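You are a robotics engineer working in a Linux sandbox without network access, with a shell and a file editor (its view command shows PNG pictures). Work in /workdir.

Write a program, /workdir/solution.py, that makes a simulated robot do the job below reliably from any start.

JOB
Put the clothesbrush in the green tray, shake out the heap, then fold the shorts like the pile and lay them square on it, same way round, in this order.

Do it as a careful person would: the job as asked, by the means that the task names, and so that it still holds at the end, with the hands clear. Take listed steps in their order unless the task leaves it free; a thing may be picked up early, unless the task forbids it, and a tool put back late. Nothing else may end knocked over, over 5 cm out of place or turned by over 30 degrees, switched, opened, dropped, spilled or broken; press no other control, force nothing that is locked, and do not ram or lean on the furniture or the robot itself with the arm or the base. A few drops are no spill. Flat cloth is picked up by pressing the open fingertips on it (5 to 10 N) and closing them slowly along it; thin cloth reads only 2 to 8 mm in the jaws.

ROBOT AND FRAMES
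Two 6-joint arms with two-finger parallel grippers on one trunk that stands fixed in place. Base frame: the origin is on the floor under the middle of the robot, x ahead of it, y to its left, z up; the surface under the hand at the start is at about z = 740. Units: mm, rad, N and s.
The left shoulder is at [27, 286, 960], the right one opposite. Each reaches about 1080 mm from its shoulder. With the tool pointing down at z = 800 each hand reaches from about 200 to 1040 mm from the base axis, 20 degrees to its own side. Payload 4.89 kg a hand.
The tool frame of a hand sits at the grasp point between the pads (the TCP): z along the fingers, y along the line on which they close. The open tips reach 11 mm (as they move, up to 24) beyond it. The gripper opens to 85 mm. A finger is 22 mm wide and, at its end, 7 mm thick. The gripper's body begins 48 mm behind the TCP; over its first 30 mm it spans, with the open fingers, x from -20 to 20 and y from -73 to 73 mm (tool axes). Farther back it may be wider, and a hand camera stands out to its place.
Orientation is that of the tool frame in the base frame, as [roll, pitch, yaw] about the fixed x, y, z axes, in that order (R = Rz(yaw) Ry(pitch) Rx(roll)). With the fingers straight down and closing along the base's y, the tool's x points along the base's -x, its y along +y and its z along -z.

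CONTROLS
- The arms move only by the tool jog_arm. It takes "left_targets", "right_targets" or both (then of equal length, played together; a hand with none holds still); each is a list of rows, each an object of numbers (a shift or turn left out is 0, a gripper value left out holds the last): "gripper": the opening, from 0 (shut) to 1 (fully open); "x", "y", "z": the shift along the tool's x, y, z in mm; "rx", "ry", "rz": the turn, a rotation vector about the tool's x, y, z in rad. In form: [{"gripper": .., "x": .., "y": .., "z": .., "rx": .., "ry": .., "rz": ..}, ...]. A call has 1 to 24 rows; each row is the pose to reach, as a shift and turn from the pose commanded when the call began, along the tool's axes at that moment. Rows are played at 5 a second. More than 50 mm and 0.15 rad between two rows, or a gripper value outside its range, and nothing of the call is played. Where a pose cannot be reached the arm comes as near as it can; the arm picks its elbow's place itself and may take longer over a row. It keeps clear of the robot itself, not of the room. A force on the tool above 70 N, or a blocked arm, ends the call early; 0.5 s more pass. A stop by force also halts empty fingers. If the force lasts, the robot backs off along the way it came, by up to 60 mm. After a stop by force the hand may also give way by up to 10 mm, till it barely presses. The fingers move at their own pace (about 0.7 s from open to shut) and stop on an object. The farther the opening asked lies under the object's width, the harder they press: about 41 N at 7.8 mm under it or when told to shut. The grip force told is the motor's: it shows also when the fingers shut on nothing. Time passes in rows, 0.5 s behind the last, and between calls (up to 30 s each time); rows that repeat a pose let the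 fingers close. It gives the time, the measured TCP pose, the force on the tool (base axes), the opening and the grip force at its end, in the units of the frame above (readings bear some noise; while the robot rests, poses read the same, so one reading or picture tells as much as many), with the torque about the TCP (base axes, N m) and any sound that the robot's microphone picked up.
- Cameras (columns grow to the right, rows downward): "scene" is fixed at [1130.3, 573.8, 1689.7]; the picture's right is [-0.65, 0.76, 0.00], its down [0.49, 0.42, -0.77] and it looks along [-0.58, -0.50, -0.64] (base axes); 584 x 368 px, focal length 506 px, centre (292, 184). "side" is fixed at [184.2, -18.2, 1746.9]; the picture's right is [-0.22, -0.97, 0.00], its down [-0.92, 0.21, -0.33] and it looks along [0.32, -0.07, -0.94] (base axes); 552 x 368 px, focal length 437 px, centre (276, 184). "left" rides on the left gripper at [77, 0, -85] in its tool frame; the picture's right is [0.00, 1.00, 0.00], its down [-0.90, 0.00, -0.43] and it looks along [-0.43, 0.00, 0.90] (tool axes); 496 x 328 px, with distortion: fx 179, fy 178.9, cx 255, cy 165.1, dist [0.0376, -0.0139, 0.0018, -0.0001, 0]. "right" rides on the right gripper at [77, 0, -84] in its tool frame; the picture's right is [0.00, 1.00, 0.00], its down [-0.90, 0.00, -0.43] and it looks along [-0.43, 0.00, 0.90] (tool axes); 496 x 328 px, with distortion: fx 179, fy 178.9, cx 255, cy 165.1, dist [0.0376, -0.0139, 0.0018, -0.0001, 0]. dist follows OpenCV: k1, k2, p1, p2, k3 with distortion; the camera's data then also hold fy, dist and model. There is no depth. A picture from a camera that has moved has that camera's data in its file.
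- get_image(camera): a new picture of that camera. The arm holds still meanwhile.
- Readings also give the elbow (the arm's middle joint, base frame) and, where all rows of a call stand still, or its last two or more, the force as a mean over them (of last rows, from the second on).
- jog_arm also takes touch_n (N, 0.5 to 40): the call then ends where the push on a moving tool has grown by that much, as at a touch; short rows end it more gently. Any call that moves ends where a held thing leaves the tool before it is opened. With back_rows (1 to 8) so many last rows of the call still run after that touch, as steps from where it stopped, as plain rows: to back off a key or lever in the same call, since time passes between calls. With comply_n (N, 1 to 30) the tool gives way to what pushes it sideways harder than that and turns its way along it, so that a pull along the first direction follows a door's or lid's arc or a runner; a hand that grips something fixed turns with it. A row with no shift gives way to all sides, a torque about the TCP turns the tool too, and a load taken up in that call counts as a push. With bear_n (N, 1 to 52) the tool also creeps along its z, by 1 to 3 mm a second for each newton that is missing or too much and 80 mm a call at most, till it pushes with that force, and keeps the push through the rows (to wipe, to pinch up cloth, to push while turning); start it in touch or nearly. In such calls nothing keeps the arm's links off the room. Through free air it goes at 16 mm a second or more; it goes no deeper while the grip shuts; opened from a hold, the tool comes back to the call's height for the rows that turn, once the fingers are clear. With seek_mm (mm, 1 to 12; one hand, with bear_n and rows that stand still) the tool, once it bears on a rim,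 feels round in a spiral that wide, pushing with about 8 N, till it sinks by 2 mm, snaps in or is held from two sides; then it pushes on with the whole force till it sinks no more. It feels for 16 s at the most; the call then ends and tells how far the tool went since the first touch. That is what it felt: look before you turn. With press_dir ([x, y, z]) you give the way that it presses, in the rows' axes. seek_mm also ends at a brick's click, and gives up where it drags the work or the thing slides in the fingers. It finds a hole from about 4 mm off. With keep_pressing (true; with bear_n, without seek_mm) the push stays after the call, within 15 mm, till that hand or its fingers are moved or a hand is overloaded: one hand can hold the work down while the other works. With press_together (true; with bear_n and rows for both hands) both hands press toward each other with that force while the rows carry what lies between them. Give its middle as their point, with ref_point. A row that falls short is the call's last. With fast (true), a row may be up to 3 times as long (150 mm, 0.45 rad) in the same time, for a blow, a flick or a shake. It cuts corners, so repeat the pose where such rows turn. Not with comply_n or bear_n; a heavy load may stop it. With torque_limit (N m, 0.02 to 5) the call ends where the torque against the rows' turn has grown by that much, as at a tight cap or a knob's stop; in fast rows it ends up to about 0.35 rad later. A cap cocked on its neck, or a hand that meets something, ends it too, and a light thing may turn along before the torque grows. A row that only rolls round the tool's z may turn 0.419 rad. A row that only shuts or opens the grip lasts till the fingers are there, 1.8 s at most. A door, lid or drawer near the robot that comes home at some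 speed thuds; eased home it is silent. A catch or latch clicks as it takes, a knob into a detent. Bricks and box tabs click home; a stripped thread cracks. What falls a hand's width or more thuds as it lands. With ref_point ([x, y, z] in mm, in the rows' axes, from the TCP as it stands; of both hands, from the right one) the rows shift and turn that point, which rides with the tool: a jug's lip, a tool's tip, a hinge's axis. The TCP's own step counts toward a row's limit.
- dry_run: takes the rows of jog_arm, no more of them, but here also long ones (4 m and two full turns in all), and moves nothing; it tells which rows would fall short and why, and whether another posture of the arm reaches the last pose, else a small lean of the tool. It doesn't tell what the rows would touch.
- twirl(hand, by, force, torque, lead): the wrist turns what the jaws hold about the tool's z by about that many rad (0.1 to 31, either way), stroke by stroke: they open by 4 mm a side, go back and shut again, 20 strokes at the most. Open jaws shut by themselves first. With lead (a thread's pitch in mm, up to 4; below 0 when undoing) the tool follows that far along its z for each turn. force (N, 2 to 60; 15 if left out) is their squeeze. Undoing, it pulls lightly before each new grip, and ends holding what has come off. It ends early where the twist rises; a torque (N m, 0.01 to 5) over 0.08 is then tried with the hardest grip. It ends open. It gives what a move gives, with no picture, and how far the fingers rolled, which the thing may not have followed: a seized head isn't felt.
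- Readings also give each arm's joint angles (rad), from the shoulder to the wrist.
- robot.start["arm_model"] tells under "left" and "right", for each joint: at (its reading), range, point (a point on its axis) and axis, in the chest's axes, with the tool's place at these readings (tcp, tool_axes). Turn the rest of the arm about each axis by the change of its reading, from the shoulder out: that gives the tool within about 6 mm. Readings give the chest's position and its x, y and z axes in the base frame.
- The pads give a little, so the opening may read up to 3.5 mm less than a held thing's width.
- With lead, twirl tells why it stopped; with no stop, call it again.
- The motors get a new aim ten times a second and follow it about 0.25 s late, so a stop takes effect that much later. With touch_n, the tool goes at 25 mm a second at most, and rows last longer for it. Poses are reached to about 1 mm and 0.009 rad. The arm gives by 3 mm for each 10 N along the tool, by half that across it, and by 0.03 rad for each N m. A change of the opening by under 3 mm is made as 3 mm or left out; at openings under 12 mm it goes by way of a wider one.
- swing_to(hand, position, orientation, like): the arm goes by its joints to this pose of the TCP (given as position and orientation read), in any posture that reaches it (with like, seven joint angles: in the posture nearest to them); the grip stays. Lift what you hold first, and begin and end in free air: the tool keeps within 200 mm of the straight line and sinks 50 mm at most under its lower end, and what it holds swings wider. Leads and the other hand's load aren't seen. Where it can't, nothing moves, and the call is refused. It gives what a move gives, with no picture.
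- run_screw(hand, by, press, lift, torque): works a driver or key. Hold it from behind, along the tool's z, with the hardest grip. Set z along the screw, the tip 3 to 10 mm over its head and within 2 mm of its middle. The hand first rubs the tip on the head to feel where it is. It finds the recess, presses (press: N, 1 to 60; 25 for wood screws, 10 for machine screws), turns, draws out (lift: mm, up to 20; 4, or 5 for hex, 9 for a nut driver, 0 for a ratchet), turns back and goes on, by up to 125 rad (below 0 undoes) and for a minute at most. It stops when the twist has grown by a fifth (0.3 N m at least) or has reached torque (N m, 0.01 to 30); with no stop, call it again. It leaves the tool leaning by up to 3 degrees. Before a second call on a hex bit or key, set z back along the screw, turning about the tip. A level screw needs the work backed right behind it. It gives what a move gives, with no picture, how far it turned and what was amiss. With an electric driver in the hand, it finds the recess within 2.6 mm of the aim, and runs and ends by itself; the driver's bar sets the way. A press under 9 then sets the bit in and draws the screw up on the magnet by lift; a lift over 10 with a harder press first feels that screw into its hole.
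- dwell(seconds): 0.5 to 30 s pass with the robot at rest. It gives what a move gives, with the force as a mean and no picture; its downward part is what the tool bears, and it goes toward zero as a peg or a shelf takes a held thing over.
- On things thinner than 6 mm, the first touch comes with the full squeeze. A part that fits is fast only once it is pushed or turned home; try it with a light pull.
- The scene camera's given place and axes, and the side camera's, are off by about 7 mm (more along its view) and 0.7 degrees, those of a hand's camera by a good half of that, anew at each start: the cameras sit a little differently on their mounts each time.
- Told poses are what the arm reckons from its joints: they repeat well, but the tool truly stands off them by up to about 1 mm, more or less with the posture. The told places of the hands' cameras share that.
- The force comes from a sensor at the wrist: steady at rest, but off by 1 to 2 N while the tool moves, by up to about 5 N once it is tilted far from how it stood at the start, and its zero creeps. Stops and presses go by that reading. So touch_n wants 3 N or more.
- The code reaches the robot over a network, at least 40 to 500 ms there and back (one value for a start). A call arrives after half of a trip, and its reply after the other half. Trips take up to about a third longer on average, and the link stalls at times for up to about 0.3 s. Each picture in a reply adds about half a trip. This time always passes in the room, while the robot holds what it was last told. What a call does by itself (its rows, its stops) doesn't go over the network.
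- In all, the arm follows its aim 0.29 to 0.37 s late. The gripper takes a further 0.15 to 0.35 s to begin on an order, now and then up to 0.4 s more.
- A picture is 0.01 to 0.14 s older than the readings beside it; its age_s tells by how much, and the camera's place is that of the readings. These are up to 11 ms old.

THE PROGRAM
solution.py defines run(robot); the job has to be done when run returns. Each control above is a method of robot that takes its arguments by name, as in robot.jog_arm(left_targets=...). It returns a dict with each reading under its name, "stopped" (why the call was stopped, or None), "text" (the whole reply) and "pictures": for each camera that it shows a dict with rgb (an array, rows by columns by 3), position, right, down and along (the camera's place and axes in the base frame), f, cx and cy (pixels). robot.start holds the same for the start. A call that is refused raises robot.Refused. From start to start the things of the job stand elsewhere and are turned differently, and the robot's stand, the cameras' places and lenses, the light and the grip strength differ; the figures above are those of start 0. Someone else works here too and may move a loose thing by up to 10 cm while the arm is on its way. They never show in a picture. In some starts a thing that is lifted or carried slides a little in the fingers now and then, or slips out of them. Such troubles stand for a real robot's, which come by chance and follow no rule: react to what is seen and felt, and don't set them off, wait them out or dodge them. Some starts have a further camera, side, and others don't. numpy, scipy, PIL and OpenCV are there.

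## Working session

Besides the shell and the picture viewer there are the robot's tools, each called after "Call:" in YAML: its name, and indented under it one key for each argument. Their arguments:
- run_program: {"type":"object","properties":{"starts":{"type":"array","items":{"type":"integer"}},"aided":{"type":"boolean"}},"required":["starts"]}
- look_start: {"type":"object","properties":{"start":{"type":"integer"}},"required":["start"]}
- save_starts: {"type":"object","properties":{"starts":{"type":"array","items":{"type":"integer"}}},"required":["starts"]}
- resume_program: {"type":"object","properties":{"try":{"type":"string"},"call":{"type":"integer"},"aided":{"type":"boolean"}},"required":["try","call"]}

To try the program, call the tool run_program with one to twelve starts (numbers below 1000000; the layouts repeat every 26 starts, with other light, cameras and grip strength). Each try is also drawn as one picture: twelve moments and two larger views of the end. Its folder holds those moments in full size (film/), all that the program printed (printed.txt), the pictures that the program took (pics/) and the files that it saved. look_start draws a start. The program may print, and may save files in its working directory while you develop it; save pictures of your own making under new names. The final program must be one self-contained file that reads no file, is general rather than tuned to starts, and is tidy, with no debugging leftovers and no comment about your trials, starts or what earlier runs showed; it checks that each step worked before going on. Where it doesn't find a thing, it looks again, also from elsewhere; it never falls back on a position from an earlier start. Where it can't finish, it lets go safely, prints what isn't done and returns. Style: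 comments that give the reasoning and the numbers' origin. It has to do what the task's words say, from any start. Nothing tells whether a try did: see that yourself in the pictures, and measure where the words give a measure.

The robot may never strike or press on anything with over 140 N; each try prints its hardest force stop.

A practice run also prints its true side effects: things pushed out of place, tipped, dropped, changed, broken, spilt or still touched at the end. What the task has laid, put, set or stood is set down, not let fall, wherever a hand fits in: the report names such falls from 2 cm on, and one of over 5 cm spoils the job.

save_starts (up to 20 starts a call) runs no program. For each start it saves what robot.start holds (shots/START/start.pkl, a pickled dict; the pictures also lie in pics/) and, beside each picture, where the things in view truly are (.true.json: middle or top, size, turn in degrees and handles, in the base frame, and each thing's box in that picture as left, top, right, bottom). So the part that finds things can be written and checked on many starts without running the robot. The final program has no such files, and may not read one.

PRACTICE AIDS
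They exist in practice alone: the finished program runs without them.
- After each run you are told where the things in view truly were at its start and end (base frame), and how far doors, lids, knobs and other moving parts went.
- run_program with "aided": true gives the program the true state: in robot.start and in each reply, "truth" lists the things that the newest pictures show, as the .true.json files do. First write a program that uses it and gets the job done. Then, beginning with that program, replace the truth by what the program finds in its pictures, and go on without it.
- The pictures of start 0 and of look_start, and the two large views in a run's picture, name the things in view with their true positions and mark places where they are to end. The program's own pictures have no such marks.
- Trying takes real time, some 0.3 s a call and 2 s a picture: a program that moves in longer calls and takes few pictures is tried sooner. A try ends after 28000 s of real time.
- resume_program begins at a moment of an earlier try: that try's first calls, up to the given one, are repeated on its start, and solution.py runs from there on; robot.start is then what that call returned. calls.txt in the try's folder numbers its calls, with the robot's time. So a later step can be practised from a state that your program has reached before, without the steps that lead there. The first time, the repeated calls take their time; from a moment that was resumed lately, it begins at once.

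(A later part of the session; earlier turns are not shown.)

View /workdir/v/a.png

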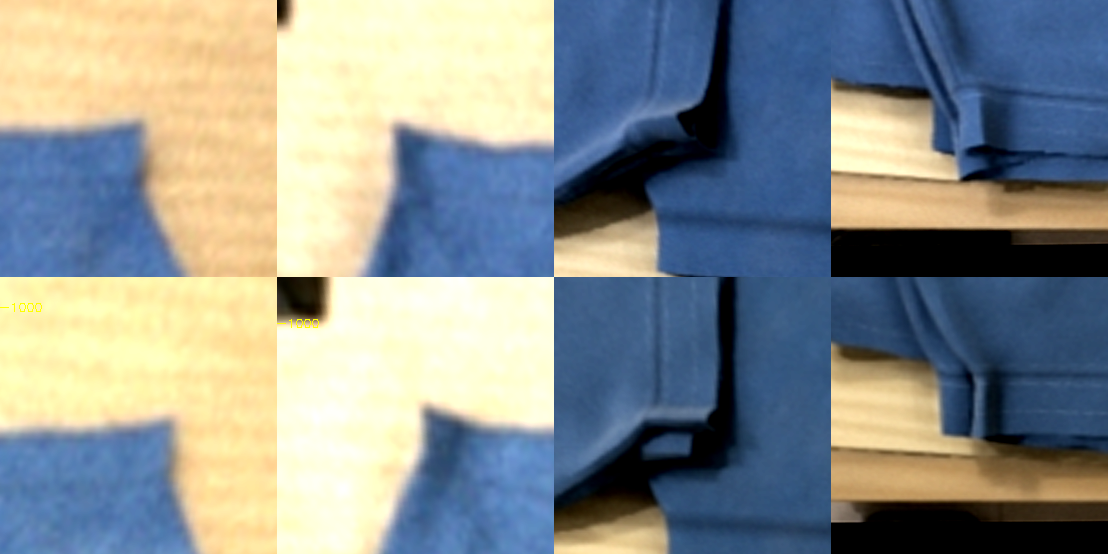

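```bash
cd /workdir; ls dev; wc -l dev/p*.py dev/d_*.py
```

```text
base.py
build.sh
d_dev.py
d_dry.py
d_res.py
d_var.py
e1.py
e2.py
e3.py
e4.py
e5.py
e6.py
e7.py
ed.py
ev.sh
fake.py
fake_eyes.py
hv.py
key.py
kin.py
lg.sh
lr.sh
mv.py
old_p3_026.py
old_p3_G.py
old_p3_W2.py
old_p3_trail.py
ov.py
p0_head.py
p1_arms.py
p2_sight.py
p3_job.py
pick.py
pm.py
pv.py
raw.py
res.sh
seq.py
sheet.py
sheet2.py
show.py
stats.py
t_caught.py
t_room.py
t_survey.py
t_tip.py
tools.py
vis.py
wv.py
   73 dev/p0_head.py
  208 dev/p1_arms.py
  228 dev/p2_sight.py
  658 dev/p3_job.py
   22 dev/pick.py
   13 dev/pm.py
   22 dev/pv.py
   45 dev/d_dev.py
   18 dev/d_dry.py
   26 dev/d_res.py
   10 dev/d_var.py
 1323 total
```

```bash
cd /workdir/dev; cat p0_head.py p1_arms.py
```

```text
"""Brush into the tray; shake out the shorts, fold them and lay them on the pile.

Lengths are in mm, angles in degrees unless a name says rad, forces in N.
"""
from contextlib import suppress

import cv2
import numpy as np
from scipy import ndimage
from scipy.optimize import minimize
from scipy.spatial.transform import Rotation

HANDS = ("left", "right")
SIDE = {"left": 1, "right": -1}
UP = np.array([0.0, 0.0, 1.0])
TABLE_Z = 740.0  # from the task


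class Trouble(Exception):
    """A step did not work; the caller may clear up and try again."""


class Slipped(Trouble):
    """What a hand carried has left its fingers."""


class Crowded(Trouble):
    """The arms would meet on a move; it was not begun."""


# ---------------------------------------------------------------- geometry

def unit(v):
    return np.asarray(v, float) / max(np.linalg.norm(v), 1e-9)


def level(p, z=0.0):
    return np.array([p[0], p[1], z], float)


def bearing(v):
    return np.degrees(np.arctan2(v[1], v[0]))


def toward(angle):
    return np.array([np.cos(np.radians(angle)), np.sin(np.radians(angle)), 0.0])


def turn(axis, angle):
    return Rotation.from_rotvec(unit(axis) * np.radians(angle)).as_matrix()


def wrap(angle, period=360.0):
    return (angle + period / 2) % period - period / 2


def other(hand):
    return HANDS[hand == "left"]


class Place:
    """A level frame: u runs away from the robot, v to its left."""

    def __init__(self, origin, angle):
        self.origin, self.angle = level(origin), float(angle)
        self.u, self.v = toward(angle), toward(angle + 90)

    def at(self, u, v, z=0.0):
        return self.origin + np.multiply.outer(u, self.u) + np.multiply.outer(v, self.v) + z * UP

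    def local(self, points):
        return (np.asarray(points)[..., :2] - self.origin[:2]) @ np.array([self.u[:2], self.v[:2]]).T


# -------------------------------------------------------------------- arms

# Link sizes as robot.start["arm_model"] gives them.
BASE = {h: np.array([60.0, 420.0 * SIDE[h], 960.0]) for h in HANDS}
UPPER_ARM, FOREARM, WRIST_ASIDE, WRIST_AHEAD, HAND_LENGTH = 425.0, 392.0, 127.0, 100.0, 242.0
STRETCH = 803.0  # shoulder to wrist with the elbow still 20 degrees from straight
TUCK = 170.0  # with the wrist any nearer to the base's axis, the elbow folds onto its stop
CAMERA = np.array([77.0, 0.0, -85.0])  # in the tool frame, from the task
JAW_WIDTH = 85.0
HAND_DOWN = np.diag([-1.0, 1.0, -1.0])

# Longest shift (mm) and turn (rad) of a row; rows play five a second.
SLOW, STEADY, BRISK, FLICK = (25, 0.10), (45, 0.14), (80, 0.33), (140, 0.42)


def radial(hand, p):
    return np.linalg.norm(level(p) - level(BASE[hand]))


def arm_plane(hand, p):
    """Bearing of the arm's plane when its wrist stands over p."""
    d = level(p) - level(BASE[hand])
    return bearing(d) + SIDE[hand] * np.degrees(np.arcsin(WRIST_ASIDE / max(np.linalg.norm(d), 150)))


def pose_from(hand, p, rot):
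    """A pose is position, lean (a level vector, in degrees) and roll from the arm's plane.

    Roll is nearly the last joint's angle, so straight lines between such poses never wind
    the wrist through its stop.
    """
    z = rot[:, 2]
    lean = unit(level(z))[:2] * np.degrees(np.arccos(np.clip(-z[2], -1, 1)))
    rest = rotation_of(hand, np.r_[p, lean, 0.0]).T @ rot
    return np.r_[p, lean, -bearing(rest[:, 0])]


def rotation_of(hand, pose):
    lean = turn([pose[4], -pose[3], 0], np.hypot(pose[3], pose[4]))
    return lean @ turn(UP, arm_plane(hand, pose) + pose[5]) @ HAND_DOWN


def tool_down(camera_side, tilt=0.0):
    """Fingers down, the camera toward that bearing; tilt leans the hand over to that side."""
    return turn(toward(camera_side + 90), tilt) @ turn(UP, camera_side - 180) @ HAND_DOWN


def posture(hand, p, rot):
    """The arm's joints (elbow up) for a tool pose, its stretch and its last joint's angle."""
    wrist = p - HAND_LENGTH * rot[:, 2]
    ahead = toward(arm_plane(hand, wrist))
    inward = SIDE[hand] * np.cross(ahead, UP)
    link = unit(SIDE[hand] * np.cross(inward, rot[:, 2]))
    knuckle = wrist - WRIST_AHEAD * link
    end = knuckle - WRIST_ASIDE * inward
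    out, up = (end - BASE[hand]) @ ahead, end[2] - BASE[hand][2]
    stretch = np.hypot(out, up)
    cosine = (UPPER_ARM**2 + stretch**2 - FOREARM**2) / (2 * UPPER_ARM * stretch)
    rise = np.arctan2(up, out) + np.arccos(np.clip(cosine, -1, 1))
    elbow = BASE[hand] + UPPER_ARM * (np.cos(rise) * ahead + np.sin(rise) * UP)
    return dict(elbow=elbow, end=end, knuckle=knuckle, wrist=wrist, inward=inward, link=link,
                stretch=stretch, out=out, twist=np.degrees(np.arccos(np.clip(-link @ rot[:, 0], -1, 1))))


def body(hand, p, rot, gap):
    """The arm as rows of balls (x, y, z, radius): links first, the last 21 are the hand."""
    j = posture(hand, p, rot)
    x, y, z = rot.T
    aside = 138 * j["inward"]
    parts = [(BASE[hand] + aside, j["elbow"] + aside, 62, 9), (j["elbow"] + aside, j["elbow"], 60, 3),
             (j["elbow"], j["end"], 48, 10), (j["end"] - 30 * j["inward"], j["knuckle"], 46, 5),
             (j["knuckle"] - 30 * j["link"], j["wrist"], 46, 5),
             (j["wrist"] - 30 * z, p - 100 * z, 44, 6), (p - 95 * z + 40 * x, p + rot @ CAMERA, 28, 3)]
    parts += [(p - 70 * z + s * (30 + gap / 3) * y, p + 8 * z + s * (4 + gap / 2) * y, 13, 6) for s in (-1, 1)]
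    return np.vstack([np.c_[np.linspace(a, b, n), np.full(n, r)] for a, b, r, n in parts])


def room_between(a, b):
    return (np.linalg.norm(a[:, None, :3] - b[None, :, :3], axis=2) - a[:, None, 3] - b[None, :, 3]).min()


def within_reach(hand, pose):
    """The pose itself, or leaned outward or inward just enough for the arm to get there."""
    ahead = unit(level(pose) - level(BASE[hand]))[:2] * (1 if radial(hand, pose) > 550 else -1)
    for more in range(0, 100, 2):
        leaned = pose + np.r_[0, 0, 0, more * ahead, 0]
        j = posture(hand, pose[:3], rotation_of(hand, leaned))
        if j["stretch"] <= STRETCH and j["out"] >= TUCK:
            return leaned
    raise Trouble(f"the {hand} hand cannot reach {pose[:3].round()}")


def reachable(poses):
    try:
        for hand, pose in poses.items():
            within_reach(hand, pose)
    except Trouble:
        return False
    return True


def parked(hand):
    """High over the table's near edge, out of the other hand's way and of its view."""
    return np.r_[380, 470 * SIDE[hand], 1180, 0, 0, 0]


class Arms:
    def __init__(self, robot):
        self.robot, self.now = robot, robot.start

    def position(self, hand):
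        return np.array(self.now[hand + "_position"], float)

    def rotation(self, hand):
        return Rotation.from_euler("xyz", self.now[hand + "_orientation"]).as_matrix()

    def pose(self, hand):
        return pose_from(hand, self.position(hand), self.rotation(hand))

    def shifted(self, hand, by):
        return pose_from(hand, self.position(hand) + by, self.rotation(hand))

    def gap(self, hand):
        return self.now[hand + "_finger_gap"]

    def span(self):
        return np.linalg.norm(self.position("left") - self.position("right"))

    def body(self, hand):
        return body(hand, self.position(hand), self.rotation(hand), self.gap(hand))

    def call(self, **arguments):
        """One jog_arm call. True if it ended at the touch that was asked for."""
        try:
            self.now = self.robot.jog_arm(**arguments)
        except self.robot.Refused as refusal:
            raise Trouble(f"a move was refused: {refusal}")
        stopped = self.now["stopped"]
        if stopped and "left the tool" in stopped:
            raise Slipped(stopped)
        if stopped and not ("touch_n" in arguments and "as much as was asked" in stopped):
            raise Trouble(stopped)
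        return bool(stopped)

    def path(self, ways, paces):
        """Rows for both hands through their waypoints, checked for reach and for room."""
        ways = {h: [self.pose(h)] + [within_reach(h, q) for q in np.atleast_2d(w)] for h, w in ways.items()}
        rows = {h: [] for h in ways}
        for k in range(1, max(map(len, ways.values()))):
            pace = paces[min(k, len(paces)) - 1]
            legs = {h: (w[min(k, len(w)) - 1], w[min(k, len(w) - 1)]) for h, w in ways.items()}
            count = 1
            for h, (a, b) in legs.items():
                turns = Rotation.from_matrix([rotation_of(h, within_reach(h, q)) for q in np.linspace(a, b, 7)])
                count = max(count, np.linalg.norm(b[:3] - a[:3]) / pace[0],
                            6 * (turns[:-1].inv() * turns[1:]).magnitude().max() / pace[1])
            for h, (a, b) in legs.items():
                poses = [within_reach(h, q) for q in np.linspace(a, b, int(np.ceil(count)) + 1)[1:]]
                rows[h] += [(q[:3], rotation_of(h, q)) for q in poses]
        least = min(15, room_between(*map(self.body, HANDS)) - 2)
        for k in range(len(next(iter(rows.values())))):
            bodies = [body(h, *rows[h][k], self.gap(h)) if h in rows else self.body(h) for h in HANDS]
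            if room_between(*bodies) < least:
                raise Crowded(f"the arms would meet near {bodies[0][-1, :3].round()} {bodies[1][-1, :3].round()}")
        return rows

    def move(self, *paces, grip=None, touch=None, **ways):
        """Each named hand goes through its pose or poses. True if it ended at a touch.

        There is a pace for each leg; the last one holds for the rest.
        """
        rows = self.path(ways, paces)
        options = {"touch_n": touch} if touch else {"fast": True} if max(paces)[0] > 50 else {}
        if paces[-1][0] > 50:  # the arm trails its rows: let it arrive before anything is read
            rows = {h: r + r[-1:] for h, r in rows.items()}
        total = len(next(iter(rows.values())))
        for part in np.array_split(np.arange(total), -(-total // 24)):
            targets = {h + "_targets": [self.row(h, *rows[h][k]) for k in part] for h in rows}
            for h, width in (grip or {}).items():
                targets[h + "_targets"][0]["gripper"] = width / JAW_WIDTH
            grip = None
            if self.call(**targets, **options):
                return True
            for h in rows:
                if np.linalg.norm(self.position(h) - rows[h][part[-1]][0]) > 25:
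                    raise Trouble(f"the {h} hand fell short of {rows[h][part[-1]][0].round()}")
        return False

    def travel(self, *paces, width=JAW_WIDTH, **ways):
        """A move of empty hands. If they are in each other's way, they park and then go one by one."""
        try:
            self.move(*paces, grip={h: width for h in ways}, **ways)
        except Crowded:
            for hand in (*ways, *ways)[:2 * len(ways) - 1]:
                with suppress(Crowded):
                    self.move(BRISK, **{hand: parked(hand)})
            for hand in ways:
                self.move(*paces, grip={hand: width}, **{hand: ways[hand]})

    def row(self, hand, p, rot):
        axes = self.rotation(hand).T
        values = np.r_[axes @ (p - self.position(hand)), Rotation.from_matrix(axes @ rot).as_rotvec()]
        return dict(zip(("x", "y", "z", "rx", "ry", "rz"), map(float, values)))

    def grip(self, hands, width):
        self.call(**{h + "_targets": [{"gripper": width / JAW_WIDTH}] for h in hands})
```

```bash
cd /workdir/dev; cat p2_sight.py
```

```text
# ------------------------------------------------------------------- sight

# Outlines (u, v) about each thing's middle, measured in pictures from above.
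PILE = np.array([(-137, -155), (135, -153), (136, 120), (115, 133), (-52, 150), (-55, 62),
                 (-90, 40), (-137, 37)], float)
PILE_RIGHT = np.array([(-137, -155), (135, -153), (135, -45), (-137, -45)], float)
TOP_LAYER = np.array([(-100, -155), (135, -153), (135, 125), (-100, 40)], float)  # without the waistband
TRAY = np.array([(-85, -50), (85, -50), (85, 50), (-85, 50)], float)
BRUSH = np.array([(-60, -20), (60, -20), (60, 20), (-60, 20)], float)
PILE_Z, TRAY_RIM_Z, BRUSH_TOP_Z = TABLE_Z + 41, TABLE_Z + 22, TABLE_Z + 34
BRUSH_GRIP_Z = BRUSH_TOP_Z - 5  # the pads then cover its wooden back and the tips stay off the table
# What the open gripper hides of the left half of its own picture, in focal lengths from the centre.
FINGERS = np.array([(-0.31, 0.14), (-0.56, 0.14), (-0.72, 0.40), (-1.15, 0.55), (-1.6, 1.0), (0.05, 1.0),
                    (0.05, 0.68), (-0.48, 0.68), (-0.31, 0.38)])


class View:
    """A picture from a hand camera, as colour maps that can be read at points in the room.

    Colours are logarithms of red/green and blue/green, less those of the table's wood, which
    takes out brightness, shadows and the camera's cast. On that scale the cloth is at
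    (-0.40, 0.53), the floor at (-0.10, 0.25), the tray at (-0.79, -0.14) and the brush between
    (0.22, -0.10) and, where it gleams, (0.05, 0.15).
    """

    def __init__(self, picture, arm=None, wood=None):
        self.picture = picture
        self.eye = np.array(picture["position"], float)
        light = np.log(cv2.GaussianBlur(picture["rgb"].astype(np.float32), (0, 0), 0.7) + 4)
        colour = light[..., ::2] - light[..., 1:2]
        self.clear = self.unhidden(arm)
        self.wood = self.wood_colour(colour) if wood is None else wood
        red, blue = np.moveaxis(colour - self.wood, 2, 0)
        wooden = np.clip(1.4 - np.hypot(red, blue) / 0.14, 0, 1)
        # The floor under the table takes on the wood's colour, but is less than half as bright.
        lit = light[..., 1] - np.percentile(light[..., 1][wooden * self.clear >= (wooden * self.clear).max()], 60)
        self.maps = {"cloth": np.clip(np.minimum((blue - red) / 0.93, blue / 0.4), 0, 1),
                     "tray": np.clip(-(red + 0.75 * blue) / 0.8, 0, 1),
                     "brush": np.clip((red + 0.75 * blue) / 0.13, 0, 1),
                     "wood": wooden * np.clip(1.1 + lit / 0.8, 0, 1)}
        self.maps["light"] = light.mean(2)
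        # Seen from the side the cloth is in its own shade: less blue, but far darker than the walls.
        self.maps["hanging"] = self.maps["cloth"] * (light[..., 1] < np.percentile(light[..., 1], 80) - 0.45)

    def pixels(self, points):
        c = self.picture
        d = np.asarray(points, float) - self.eye
        depth = np.maximum(d @ c["along"], 1e-3)
        a, b = d @ c["right"] / depth, d @ c["down"] / depth
        k1, k2, p1, p2, k3 = c.get("dist", (0,) * 5)
        r = np.minimum(a * a + b * b, 3.2)  # the lens model holds only to the picture's corners
        gain = 1 + r * (k1 + r * (k2 + r * k3))
        a, b = a * gain + 2 * p1 * a * b + p2 * (r + 2 * a * a), b * gain + p1 * (r + 2 * b * b) + 2 * p2 * a * b
        return np.clip(np.stack([a * c["f"] + c["cx"], b * c.get("fy", c["f"]) + c["cy"]], -1), -9e3, 9e3)

    def unhidden(self, arm):
        c = self.picture
        clear = np.zeros(c["rgb"].shape[:2], np.float32)
        clear[2:-2, 2:-2] = 1
        for s in (1, -1):
            cv2.fillPoly(clear, [np.int32(FINGERS * [s, 1] * c["f"] + [c["cx"], c["cy"]])], 0)
        for ball in () if arm is None else arm:
            if (ball[:3] - self.eye) @ c["along"] > 1.5 * ball[3]:
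                shell = ball[:3] + 1.5 * ball[3] * np.r_[np.eye(3), -np.eye(3)]
                cv2.fillConvexPoly(clear, cv2.convexHull(np.int32(self.pixels(shell))), 0)
        return clear

    def wood_colour(self, colour):
        """Wood is the warmest colour that fills much of the ground in front of the robot."""
        points = Place([0, 0], 0).at(*np.mgrid[450:1050:10, -450:350:10], TABLE_Z)
        found = self.read(colour, points)[self.read(self.clear, points) > 0.99]
        warmth = found[:, 0] - found[:, 1]
        return np.median(found[abs(warmth - np.percentile(warmth, 70)) < 0.12], axis=0)

    def read(self, image, points):
        at = self.pixels(points).astype(np.float32)
        found = cv2.remap(image, at.reshape(-1, at.shape[-2], 2), None, cv2.INTER_LINEAR)
        return found.reshape(at.shape[:-1] + image.shape[2:])


def shows(views, kind, points):
    """How much the points look like that kind (0 to 1), and whether any view sees them.

    Views count by how squarely they look down, since slanting ones smear what stands high.
    """
    total = weight = 0
    for view in views:
        d = view.eye - points
        w = (view.read(view.clear, points) > 0.99) * (d[..., 2] / np.linalg.norm(d, axis=-1)) ** 8
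        total, weight = total + w * view.read(view.maps[kind], points), weight + w
    return (total / np.maximum(weight, 1e-12)).astype(np.float32), weight > 0


def rim_of(outline, spacing=6.0):
    """Evenly spaced points on an anticlockwise outline, and their outward normals."""
    points, normals = [], []
    for a, b in zip(outline, np.roll(outline, -1, axis=0)):
        count = max(int(np.linalg.norm(b - a) / spacing), 1)
        points += [a + (b - a) * (k + 0.5) / count for k in range(count)]
        normals += [unit([b[1] - a[1], a[0] - b[0]])] * count
    return np.array(points), np.array(normals)


def inside(outline, points, margin=0.0):
    """Which of the points (u, v) lie in the outline, grown by the margin."""
    low = outline.min(0) - abs(margin) - 4
    image = np.zeros(np.int32(np.ptp(outline, axis=0) + 2 * abs(margin) + 9)[::-1], np.uint8)
    corners = [np.int32(np.round(outline - low))]
    cv2.fillPoly(image, corners, 1)
    if margin:
        cv2.polylines(image, corners, True, int(margin > 0), int(2 * abs(margin)))
    cell = np.clip(np.int32(np.round(points - low)), 0, np.array(image.shape[::-1]) - 1)
    return image[cell[..., 1], cell[..., 0]] > 0


def contrast(views, kind, outline, z, place, band):
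    """Mean step of the colour across an outline laid at the place, where both sides are seen."""
    points, normals = rim_of(outline)
    across = points + np.multiply.outer([-1, -0.4, 0.4, 1], band * normals)
    value, seen = shows(views, kind, place.at(across[..., 0], across[..., 1], z))
    return float(((value[:2].mean(0) - value[2:].mean(0)) * seen.all(0)).mean())


def find(views, kind, outline, z, near, radius, angles, allowed=None):
    """Where a flat shape of that colour lies at height z: its place and its contrast (0 to 1)."""
    size = np.linalg.norm(outline, axis=1).max()
    step = max(size / 35, 3.0)
    cells = np.arange(-radius - size, radius + size, step)
    points = Place(near, 0).at(*np.meshgrid(cells, cells, indexing="ij"), z)
    value, seen = shows(views, kind, points)
    if allowed is not None:
        value *= allowed(points)
    reach = np.arange(-int(size / step) - 5, int(size / step) + 6) * step
    patch = Place([0, 0], 0).at(*np.meshgrid(reach, reach, indexing="ij"))
    best = (-np.inf,)
    for angle in angles:
        local = Place([0, 0], angle).local(patch)
        core = inside(outline, local)
        ring = inside(outline, local, 4 * step) & ~core
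        kernel = np.float32(core / core.sum() - ring / ring.sum())
        score = cv2.filter2D(value, -1, kernel, borderType=cv2.BORDER_CONSTANT)
        score[np.linalg.norm(points[..., :2] - near[:2], axis=-1) > radius] = -1
        cell = np.unravel_index(score.argmax(), score.shape)
        if score[cell] > best[0]:
            best = score[cell], np.r_[points[cell][:2], angle]
    # A band two pixels wide on each side spans the blur of an edge.
    band = 2 * min(np.linalg.norm(v.eye - level(best[1], z)) / v.picture["f"] for v in views) + 1
    fit = minimize(lambda q: -contrast(views, kind, outline, z, Place(q, q[2]), band), best[1],
                   method="Nelder-Mead",
                   options=dict(initial_simplex=best[1] + np.r_[np.zeros((1, 3)), np.diag([4, 4, 250 / size])],
                                xatol=0.3, fatol=1e-3))
    return Place(fit.x, fit.x[2]), float(best[0])


def find_table(views, pile):
    """The table as a place on its near edge in front of the pile, and v of its left edge."""
    def step_in_wood(points, outward):
        across = points + np.multiply.outer([-14, -6, 6, 14], outward)[:, None]
        wood, seen = shows(views, "wood", across)
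        bare = seen.all(0) & (shows(views, "cloth", across)[0].max(0) < 0.7)
        return ((wood[:2].mean(0) - wood[2:].mean(0)) * bare).mean()

    along = np.arange(-450.0, 450, 10)
    edges = [Place(pile.at(-back, 0), pile.angle + skew) for back in range(150, 330, 4) for skew in range(-12, 13)]
    table = max(edges, key=lambda e: step_in_wood(e.at(0 * along, along, TABLE_Z), -e.u))
    along = np.arange(0.0, 780, 10)
    left = max(range(250, 900, 4), key=lambda v: step_in_wood(table.at(along, 0 * along + v, TABLE_Z), table.v))
    return table, float(left)


def cloth_patch(views, near, radius, z, allowed):
    """Points, 3 mm apart, of the largest piece of cloth in the allowed part of a square."""
    cells = np.arange(-radius, radius, 3.0)
    points = Place(near, 0).at(*np.meshgrid(cells, cells, indexing="ij"), z)
    mask = np.uint8((shows(views, "cloth", points)[0] > 0.58) & allowed(points))
    mask = cv2.morphologyEx(mask, cv2.MORPH_CLOSE, np.ones((3, 3), np.uint8))
    mask = cv2.morphologyEx(mask, cv2.MORPH_OPEN, np.ones((3, 3), np.uint8))
    count, labels, stats, _ = cv2.connectedComponentsWithStats(mask)
    if count < 2 or stats[1:, cv2.CC_STAT_AREA].max() < 300:  # less than a palm's worth
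        raise Trouble("the shorts are not in view")
    return points[labels == 1 + stats[1:, cv2.CC_STAT_AREA].argmax()]


def outermost(patch, direction):
    """The patch's farthest point that way, and the direction from it into the cloth."""
    far = patch @ direction
    away = np.linalg.norm(patch - patch[far.argmax()], axis=1)
    tip = patch[(far > far.max() - 3) & (away < 20)].mean(0)
    return tip, unit(patch[away < 60].mean(0) - tip)


def lowest_tip(views, place, depths, heights):
    """Carve away what any view shows to be air under a holding hand; the tip of what is left.

    Gives the height of the tip and the middle of the cloth just above it.
    """
    u, v, z = np.meshgrid(depths, np.arange(-200.0, 201, 4), heights, indexing="ij")
    points = place.at(u, v) + z[..., None] * UP
    solid, witnesses = True, 0
    for view in views:
        seen = view.read(view.clear, points) > 0.99
        solid &= ~seen | (view.read(view.maps["hanging"], points) > 0.45)
        witnesses += seen
    labels, count = ndimage.label(solid & (witnesses >= min(len(views), 2)))
    sizes = np.bincount(labels.ravel())[1:]
    if count == 0 or sizes.max() < 150:
        raise Trouble("nothing is seen to hang from the hand")
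    cloth = points[labels == 1 + sizes.argmax()]
    bottom = cloth[:, 2].min()
    tip = cloth[cloth[:, 2].argmin()]
    for _ in range(2):
        tip = cloth[(cloth[:, 2] < bottom + 14) & (np.linalg.norm(cloth - tip, axis=1) < 40)].mean(0)
    return level(tip, bottom)


def judge_stack(view, pile):
    """How far cloth sticks out over the pile's sides (near, right, far, left), and how rough its top is.

    Roughness is the steepest change of brightness over the top layer, 25 mm inside its edges,
    where a wrinkle or the edge of a layer that falls short would throw a shadow.
    """
    u, v = np.mgrid[-260:261:2.0, -260:261:2.0]
    local, points = np.stack([u, v], -1), pile.at(u, v, PILE_Z + 10)
    cloth = ndimage.binary_opening(shows([view], "cloth", points)[0] > 0.58, iterations=2)
    over = np.r_[PILE.min(0) - local[cloth].min(0), local[cloth].max(0) - PILE.max(0)]
    slope = ndimage.gaussian_gradient_magnitude(view.read(view.maps["light"], points), 1.5) / 2
    return over, 1000 * np.percentile(slope[inside(TOP_LAYER, local, -25)], 99)
```

```bash
cd /workdir/dev; sed -n 1,340p p3_job.py
```

```text
# --------------------------------------------------------------------- job

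# The shorts lying flat, measured in pictures from above: across the waist, across the hems,
# from waist to hem, and from the hem to the crosswise fold that the pile shows.
WAIST, HEMS, LENGTH, HEM_LAYER = 385.0, 590.0, 475.0, 205.0
BOARD = 175.0  # half the side of the board under the pile, with 5 mm to spare
HIGH = np.array([720.0, 0.0, 1660.0])  # both hands reach it, and 710 mm of shorts clear the pile by 170
SWING = 28  # views this far to each side of a hanging tip give its depth
HIP = 255.0  # at table height a hand meets the robot's own beam if it comes any nearer
BITE = 30.0  # the fold along the middle is gripped this far below the waist's edge
LEAN = 8  # hands that hold a fold lean apart by this much, or their wrists would meet
EDGE = 18.0  # a 22 mm finger this far inside an edge is on the cloth despite 7 mm of error


def across(closing, freedom=0):
    """The camera's bearings for jaws that close along a bearing, give or take the freedom."""
    changes = sorted(range(-freedom, freedom + 1, 10), key=abs)
    return [closing + change + side for change in changes for side in (90, -90)]


def together(steps):
    """A list of {hand: pose} as {hand: list of poses}."""
    return {h: [step[h] for step in steps] for h in steps[0]}


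def pair(place, u, z, half, lean, trail=0, v=0, camera=90):
    """Both hands on a line across the place, leaning apart, the cameras that far round from ahead.

    Trail points the fingers back toward the robot, where the cloth lies that they draw along.
    """
    return {h: pose_from(h, place.at(u, v + SIDE[h] * half, z), turn(place.v, trail) @ turn(place.u, -SIDE[h] * lean)
                         @ tool_down(place.angle + camera * SIDE[h])) for h in HANDS}


def wheel(hand, angle, radius=0.0, hub=HIGH[2]):
    """A level hand on an upright wheel across the robot's front: 0 is its bottom, 180 its top."""
    a = np.radians(angle)
    p = level(HIGH, hub) + radius * np.array([0, SIDE[hand] * np.sin(a), -np.cos(a)])
    ahead = toward(arm_plane(hand, p))
    return np.r_[p, np.interp(angle, [0, 90, 180], [85, 70, 92]) * ahead[:2], -SIDE[hand] * min(angle, 150)]


def watch(hand, swing, z, distance):
    """The hand's camera at height z, looking level at what hangs from the other hand."""
    way = arm_plane(hand, HIGH) + swing
    rot = tool_down(way + 180, 70)
    return pose_from(hand, level(HIGH, z) - distance * toward(way) - rot @ CAMERA, rot)


def grip_turn(hand, point, sides, aside=None, lean=0):
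    """The tool's rotation for a grip with the camera toward one of those bearings, the earlier the better.

    As far as the reach allows the hand leans only about the closing line, so that both
    fingertips land together.
    """
    def cost(side, tilt):
        rot = tool_down(side, tilt)
        j = posture(hand, point + 40 * UP, rot)
        short = max(0, j["stretch"] - STRETCH) + max(0, TUCK - j["out"]) + max(0, j["twist"] - 160)
        tight = 0 if aside is None else max(0, 45 - room_between(body(hand, point + 40 * UP, rot, 60), aside))
        return abs(tilt - lean) + 0.7 * abs(wrap(side - sides[0], 180)) + 0.1 * j["twist"] + 5 * short + 2 * tight

    return tool_down(*min(((side, tilt) for side in sides for tilt in range(-40, 41, 5)), key=lambda c: cost(*c)))


class Job:
    def __init__(self, robot):
        self.robot, self.arms = robot, Arms(robot)
        self.wood = {}
        self.pile = self.table = self.left_edge = None
        self.stacked = False

    # ---- looking

    def look(self, hand):
        picture = self.robot.get_image(camera=hand)["pictures"][hand]
        view = View(picture, self.arms.body(other(hand)), self.wood.get(hand))
        self.wood[hand] = view.wood
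        return view

    def lookout(self, hand, target, height):
        """A pose whose camera has the target in the clear part of its picture, from steeply above."""
        for tilt in range(0, 65, 3):
            rot = tool_down(self.table.angle + 180, tilt)
            p = target + height * (0.15 * rot[:, 0] - rot[:, 2]) - rot @ CAMERA
            if posture(hand, p, rot)["stretch"] <= STRETCH:
                break
        return pose_from(hand, p, rot)

    def look_at(self, hand, target, height):
        self.arms.travel(BRISK, **{other(hand): parked(other(hand)), hand: self.lookout(hand, target, height)})
        return self.look(hand)

    def on_table(self, points, margin=0.0):
        u, v = np.moveaxis(self.table.local(points), -1, 0)
        return (u > margin) & (u < 780 - margin) & (v < self.left_edge - margin) & (v > self.left_edge - 1150)

    def off_pile(self, points):
        return self.on_table(points, -150) & ~inside(PILE, self.pile.local(points), 22)

    def off_board(self, point):
        """How far the point lies outside the board."""
        return np.linalg.norm(np.maximum(abs(self.pile.local(point) + 5) - BOARD + [20, 0], 0))

    def strip(self, u, z=0.0):
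        """The middle of the free table left of the board."""
        return self.table.at(u, (BOARD + self.left_edge) / 2, z)

    def overlook(self, shift=0):
        """Both cameras over the table, half a metre up."""
        self.arms.travel(BRISK, left=pose_from("left", np.array([560 + shift, 240, 1300.0]), tool_down(180, -6)),
                         right=pose_from("right", np.array([670 - shift, -240, 1260.0]), tool_down(180, 2)))

    def survey(self, shift):
        """Find the pile and the table's edges."""
        self.overlook(shift)
        views = [self.look(h) for h in HANDS]
        self.pile, score = find(views, "cloth", PILE, PILE_Z - 3, np.array([600.0, 0, 0]), 450, range(-72, 73, 6))
        if score < 0.5:
            raise Trouble("the pile is not in view")
        self.table, self.left_edge = find_table(views, self.pile)
        log('pile', self.pile.origin, self.pile.angle, score, 'table', self.table.origin, self.table.angle, self.left_edge) #DEV
        return views

    def find_pile_again(self, view, outline):
        """Someone may have moved it. The table's frame keeps its origin in front of the pile."""
        pile, score = find([view], "cloth", outline, PILE_Z - 3, self.pile.origin, 120, self.pile.angle + np.arange(-36, 37, 6))
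        log('pile again', pile.origin, pile.angle, score); truth(self, 'folded blue shorts') #DEV
        if score < 0.45:
            return
        if np.linalg.norm(pile.origin - self.pile.origin) < 12 and abs(pile.angle - self.pile.angle) < 3:
            pile = Place((pile.origin + self.pile.origin) / 2, (pile.angle + self.pile.angle) / 2)
        shift = self.table.local(pile.origin)[1]
        self.pile, self.table = pile, Place(self.table.at(0, shift), self.table.angle)
        self.left_edge -= shift

    # ---- handling cloth

    def pinch(self, grips, width, slack=0, shut=0, shifts=None):
        """Press the open fingertips on the cloth and close them along it. grips: {hand: (point, rotation)}.

        The tips touch with the TCP 18 to 23 mm up. Slack is for cloth of unknown height.
        """
        self.arms.travel(BRISK, STEADY, width=width,
                         **{h: [pose_from(h, p + (z + slack) * UP, rot) for z in (110, 33)] for h, (p, rot) in grips.items()})
        for hand in grips:
            self.close_along(hand, width, shut, still=4 + slack // 4, shift=shifts[hand] if shifts else 0 * UP)

    def stroke(self, hand, first, last, force, still=4, shift=0 * UP):
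        """Change the opening while the fingertips bear on the cloth; the still rows let them creep down first."""
        axes = self.arms.rotation(hand).T
        rows = [dict(zip(("x", "y", "z", "gripper"), map(float, (*(k * axes @ shift), (first + k * (last - first)) / JAW_WIDTH))))
                for k in [0] * still + [0.2, 0.4, 0.6, 0.8, 1]]
        self.arms.call(**{hand + "_targets": rows}, bear_n=force, press_dir=[float(c) for c in -axes[:, 2]])

    def close_along(self, hand, width, shut=0, **how):
        """10 N drags the lower layers along too."""
        try:
            self.stroke(hand, width, shut, 10, **how)
        except Slipped:  # a fold that collapses between the closing jaws is told as a loss
            self.arms.grip([hand], shut)
        say(self, 'pinched ' + hand) #DEV

    def unpinch(self, hand):
        """Open the fingers while they press on the cloth, which spreads the pinched pleat again."""
        with suppress(Slipped):
            self.stroke(hand, 0, JAW_WIDTH, 5, still=1)

    def must_hold(self, hands, what, least=0.8):
        """Empty jaws read 0; a layer of this cloth adds about 1.2 mm."""
        for hand in hands:
            if self.arms.gap(hand) < least:
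                raise Trouble(f"the {hand} hand does not hold {what}")

    def tighten(self):
        """Lift the fingertips off the table and draw them apart to a pull of 2 N; half their distance."""
        line = unit(level(self.arms.position("left") - self.arms.position("right")))
        for step in range(6):
            rise = 12 * UP * (step == 0)
            self.arms.move(SLOW, **{h: self.arms.shifted(h, 2.5 * SIDE[h] * line + rise) for h in HANDS})
            pull = min(-SIDE[h] * line @ self.arms.now[h + "_contact_force"] for h in HANDS)
            log('  pull', pull, self.arms.span()) #DEV
            if pull > (2 if step else 4):  # at first the sensors' offsets alone can show 2 N
                break
        say(self, 'tight %d' % step) #DEV
        return self.arms.span() / 2

    def let_go(self, hands, width):
        """Open, and draw the fingers out of the cloth: back along themselves and up."""
        with suppress(Slipped):
            self.arms.grip(hands, width)
        ways = {h: unit(UP - self.arms.rotation(h)[:, 2]) for h in hands}
        with suppress(Slipped):
            try:
                self.arms.move(STEADY, **{h: self.arms.shifted(h, 110 * ways[h]) for h in hands})
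            except Crowded:
                self.arms.move(STEADY, **{h: self.arms.shifted(h, 60 * ways[h] + 60 * unit(level(BASE[h] - self.arms.position(h))))
                                          for h in hands})

    def shake(self, hands, stroke):
        self.arms.move(FLICK, **{h: [self.arms.shifted(h, k * stroke) for k in (1, 1, 0, 0, 1, 1, 0)] for h in hands})

    def caught(self, hand):
        """Whether cloth hangs from the knuckles of an open hand, whose palm must look past the table."""
        view = self.look(hand)
        c = view.picture
        (top, bottom), (left, right) = np.int32(c["f"] * np.array([[0.5, 0.66], [-0.45, 0.45]]) + [[c["cy"]], [c["cx"]]])
        return (view.maps["hanging"][top:bottom, left:right] > 0.45).mean() > 0.2

    def pull_free(self, hand):
        """The other hand takes the shorts; the caught one points at it and draws back along its fingers."""
        self.hang_from(hand)
        self.turn_wheel(other(hand), self.take_lowest(other(hand)), [20, 55, 90], 1450)
        self.arms.move(BRISK, **pair(Place(HIGH, 0), -60, 1520, 250, 65, v=100))
        self.arms.move(STEADY, touch=15, **pair(Place(HIGH, 0), -60, 1520, 420, 65, v=100))

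    def holder(self):
        """The hand that the shorts hang from, if any. The other one lets go."""
        holder = max([h for h in HANDS if 0.8 < self.arms.gap(h) < 20], key=self.arms.gap, default=None)
        self.let_go([h for h in HANDS if h != holder], JAW_WIDTH)
        if holder is None:
            self.overlook()
            for hand in HANDS:
                if self.caught(hand):
                    self.pull_free(hand)
                    return other(hand)
        return holder

    def hang_from(self, hand):
        """Straight up first, so that the cloth sweeps nothing off the table; the other hand watches."""
        here = self.arms.position(hand)
        ahead = toward(arm_plane(hand, here))[:2]
        above = np.r_[here[:2], 1300, 40 * ahead, -80 * SIDE[hand]] if here[2] < 1300 else self.arms.pose(hand)
        self.arms.move(BRISK, **{hand: [above, wheel(hand, 180)],
                                 other(hand): [parked(other(hand)), watch(other(hand), 0, 1170, 330)]})
        self.must_hold([hand], "the shorts")
        self.stacked = False

    def put_down(self):
        """Free the hands without dropping anything: what hangs is laid beyond the board's left corner."""
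        hand = self.holder()
        if hand is None:
            return
        self.hang_from(hand)
        spot = self.table.at(400, BOARD + 40)
        ahead = toward(arm_plane(hand, spot))[:2]
        self.arms.move(BRISK, STEADY, **{hand: [np.r_[spot[:2], TABLE_Z + z, lean * ahead, 0] for z, lean in ((720, 70), (110, 30))],
                                         other(hand): parked(other(hand))})
        self.let_go([hand], JAW_WIDTH)

    # ---- the brush

    def find_thing(self, views, kind, near, radius):
        outline, z = {"brush": (BRUSH, BRUSH_TOP_Z - 2), "tray": (TRAY, TRAY_RIM_Z)}[kind]
        place, score = find(views, kind, outline, z, near, radius, range(-90, 90, 12), lambda p: self.on_table(p, 10))
        log(kind, place.origin, place.angle, score); truth(self, {'brush': 'clothesbrush', 'tray': 'green tray'}[kind]) #DEV
        if score < 0.25:
            raise Trouble(f"the {kind} is not in view")
        return place

    def look_at_tray(self, tray):
        view = self.look_at("right", level(tray.origin, TRAY_RIM_Z), 300)
        return view, self.find_thing([view], "tray", tray.origin, 150)

    def take_brush(self, brush):
        """Look again from just above, since it may have been moved; grip its wooden back across the middle."""
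        for _ in range(3):
            rot = grip_turn("right", level(brush.origin, BRUSH_GRIP_Z), across(brush.angle + 90))
            self.arms.move(BRISK, right=pose_from("right", level(brush.origin, BRUSH_GRIP_Z + 90), rot))
            last, brush = brush, self.find_thing([self.look("right")], "brush", brush.origin, 130)
            if np.linalg.norm(brush.origin - last.origin) < 12 and abs(wrap(brush.angle - last.angle, 180)) < 6:
                break
        self.arms.move(STEADY, right=pose_from("right", level(brush.origin, BRUSH_GRIP_Z + 45), rot))
        self.arms.move(SLOW, touch=12, right=pose_from("right", level(brush.origin, BRUSH_GRIP_Z), rot))
        self.arms.grip(["right"], 25)
        say(self, 'brush') #DEV
        if not 30 < self.arms.gap("right") < 48:
            raise Trouble("the brush is not in the jaws")

    def lay_brush(self, tray):
        """Carry it 45 mm up, round the pile: should it slip, it lands upright on the bare table."""
        tilt = np.degrees(np.arcsin(self.arms.rotation("right")[2, 0]))

        def over(point, height):
            poses = [pose_from("right", level(point, BRUSH_GRIP_Z + height), tool_down(tray.angle + a, -tilt)) for a in (0, 180)]
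            return min(poses, key=lambda pose: abs(pose[5]))

        here, there = self.table.local(self.arms.position("right")), self.table.local(tray.origin)
        corner = self.table.at(min(max(here[0], there[0]), 400), there[1])
        self.arms.move(STEADY, right=[self.arms.shifted("right", 45 * UP), over(corner, 45), over(tray.origin, 45)])
        log('hover contrast', contrast([self.look("right")], 'tray', TRAY, TRAY_RIM_Z, tray, 5)) #DEV
        if contrast([self.look("right")], "tray", TRAY, TRAY_RIM_Z, tray, 5) < 0.18:  # 0.3 to 0.5 where it is
            self.arms.move(STEADY, right=self.lookout("right", level(tray.origin, TRAY_RIM_Z), 260))
            tray = self.find_thing([self.look("right")], "tray", tray.origin, 150)
            self.arms.move(STEADY, right=over(tray.origin, 45))
        self.arms.move(SLOW, touch=5, right=over(tray.origin, -4))
        say(self, 'put') #DEV
        self.let_go(["right"], 58)
        return tray

    def tidy_brush(self, attempt):
        if attempt:
            self.let_go(["right"], JAW_WIDTH)
        views = self.survey(60 * (attempt % 3))
        brush, tray = (self.find_thing(views, kind, self.table.at(350, 0), 700) for kind in ("brush", "tray"))
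        tray = self.look_at_tray(tray)[1]
        self.take_brush(brush)
        try:
            tray = self.lay_brush(tray)
        except Trouble:
            if self.arms.gap("right") > 30:
                self.arms.move(SLOW, touch=5, right=self.arms.shifted("right", (BRUSH_GRIP_Z - 4 - self.arms.position("right")[2]) * UP))
            raise
        view, tray = self.look_at_tray(tray)
        brush = self.find_thing([view], "brush", tray.origin, 150)
        if not inside(TRAY, tray.local(brush.at(*BRUSH.T)), 3).all():
            raise Trouble("the brush does not lie in the tray")

    # ---- shaking out

    def heap_tip(self, attempt):
        """A point in the most pointed tip of the heap, the way into the cloth, and the heap's middle."""
        for target in (self.strip(260 + 40 * (attempt % 3), TABLE_Z), self.table.at(330, 0, TABLE_Z)):
            view = self.look_at("left", target, 540)
            with suppress(Trouble):
                patch = cloth_patch([view], target, 480, TABLE_Z + 12, self.off_pile)
                tips = [outermost(patch, toward(a)) for a in range(0, 360, 10)]
                tips = [(tip, way) for tip, way in tips if self.on_table(tip + 45 * way, 40)]
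                if tips:
                    tip, way = min(tips, key=lambda t: (np.linalg.norm(patch - t[0], axis=1) < 80).sum()
                                   + 30 * max(0, 45 - self.off_board(t[0] + 45 * t[1])))
                    log('heap tip', tip, way); truth(self) #DEV
                    return level(tip + 45 * way, TABLE_Z), way, patch.mean(0)
        raise Trouble("the shorts are not in view")

    def pick_up_heap(self, attempt):
        if self.stacked:
            point, way, middle = self.pile.at(70, 60, PILE_Z), -self.pile.u, self.pile.origin
            self.look_at("left", point, 300)
```

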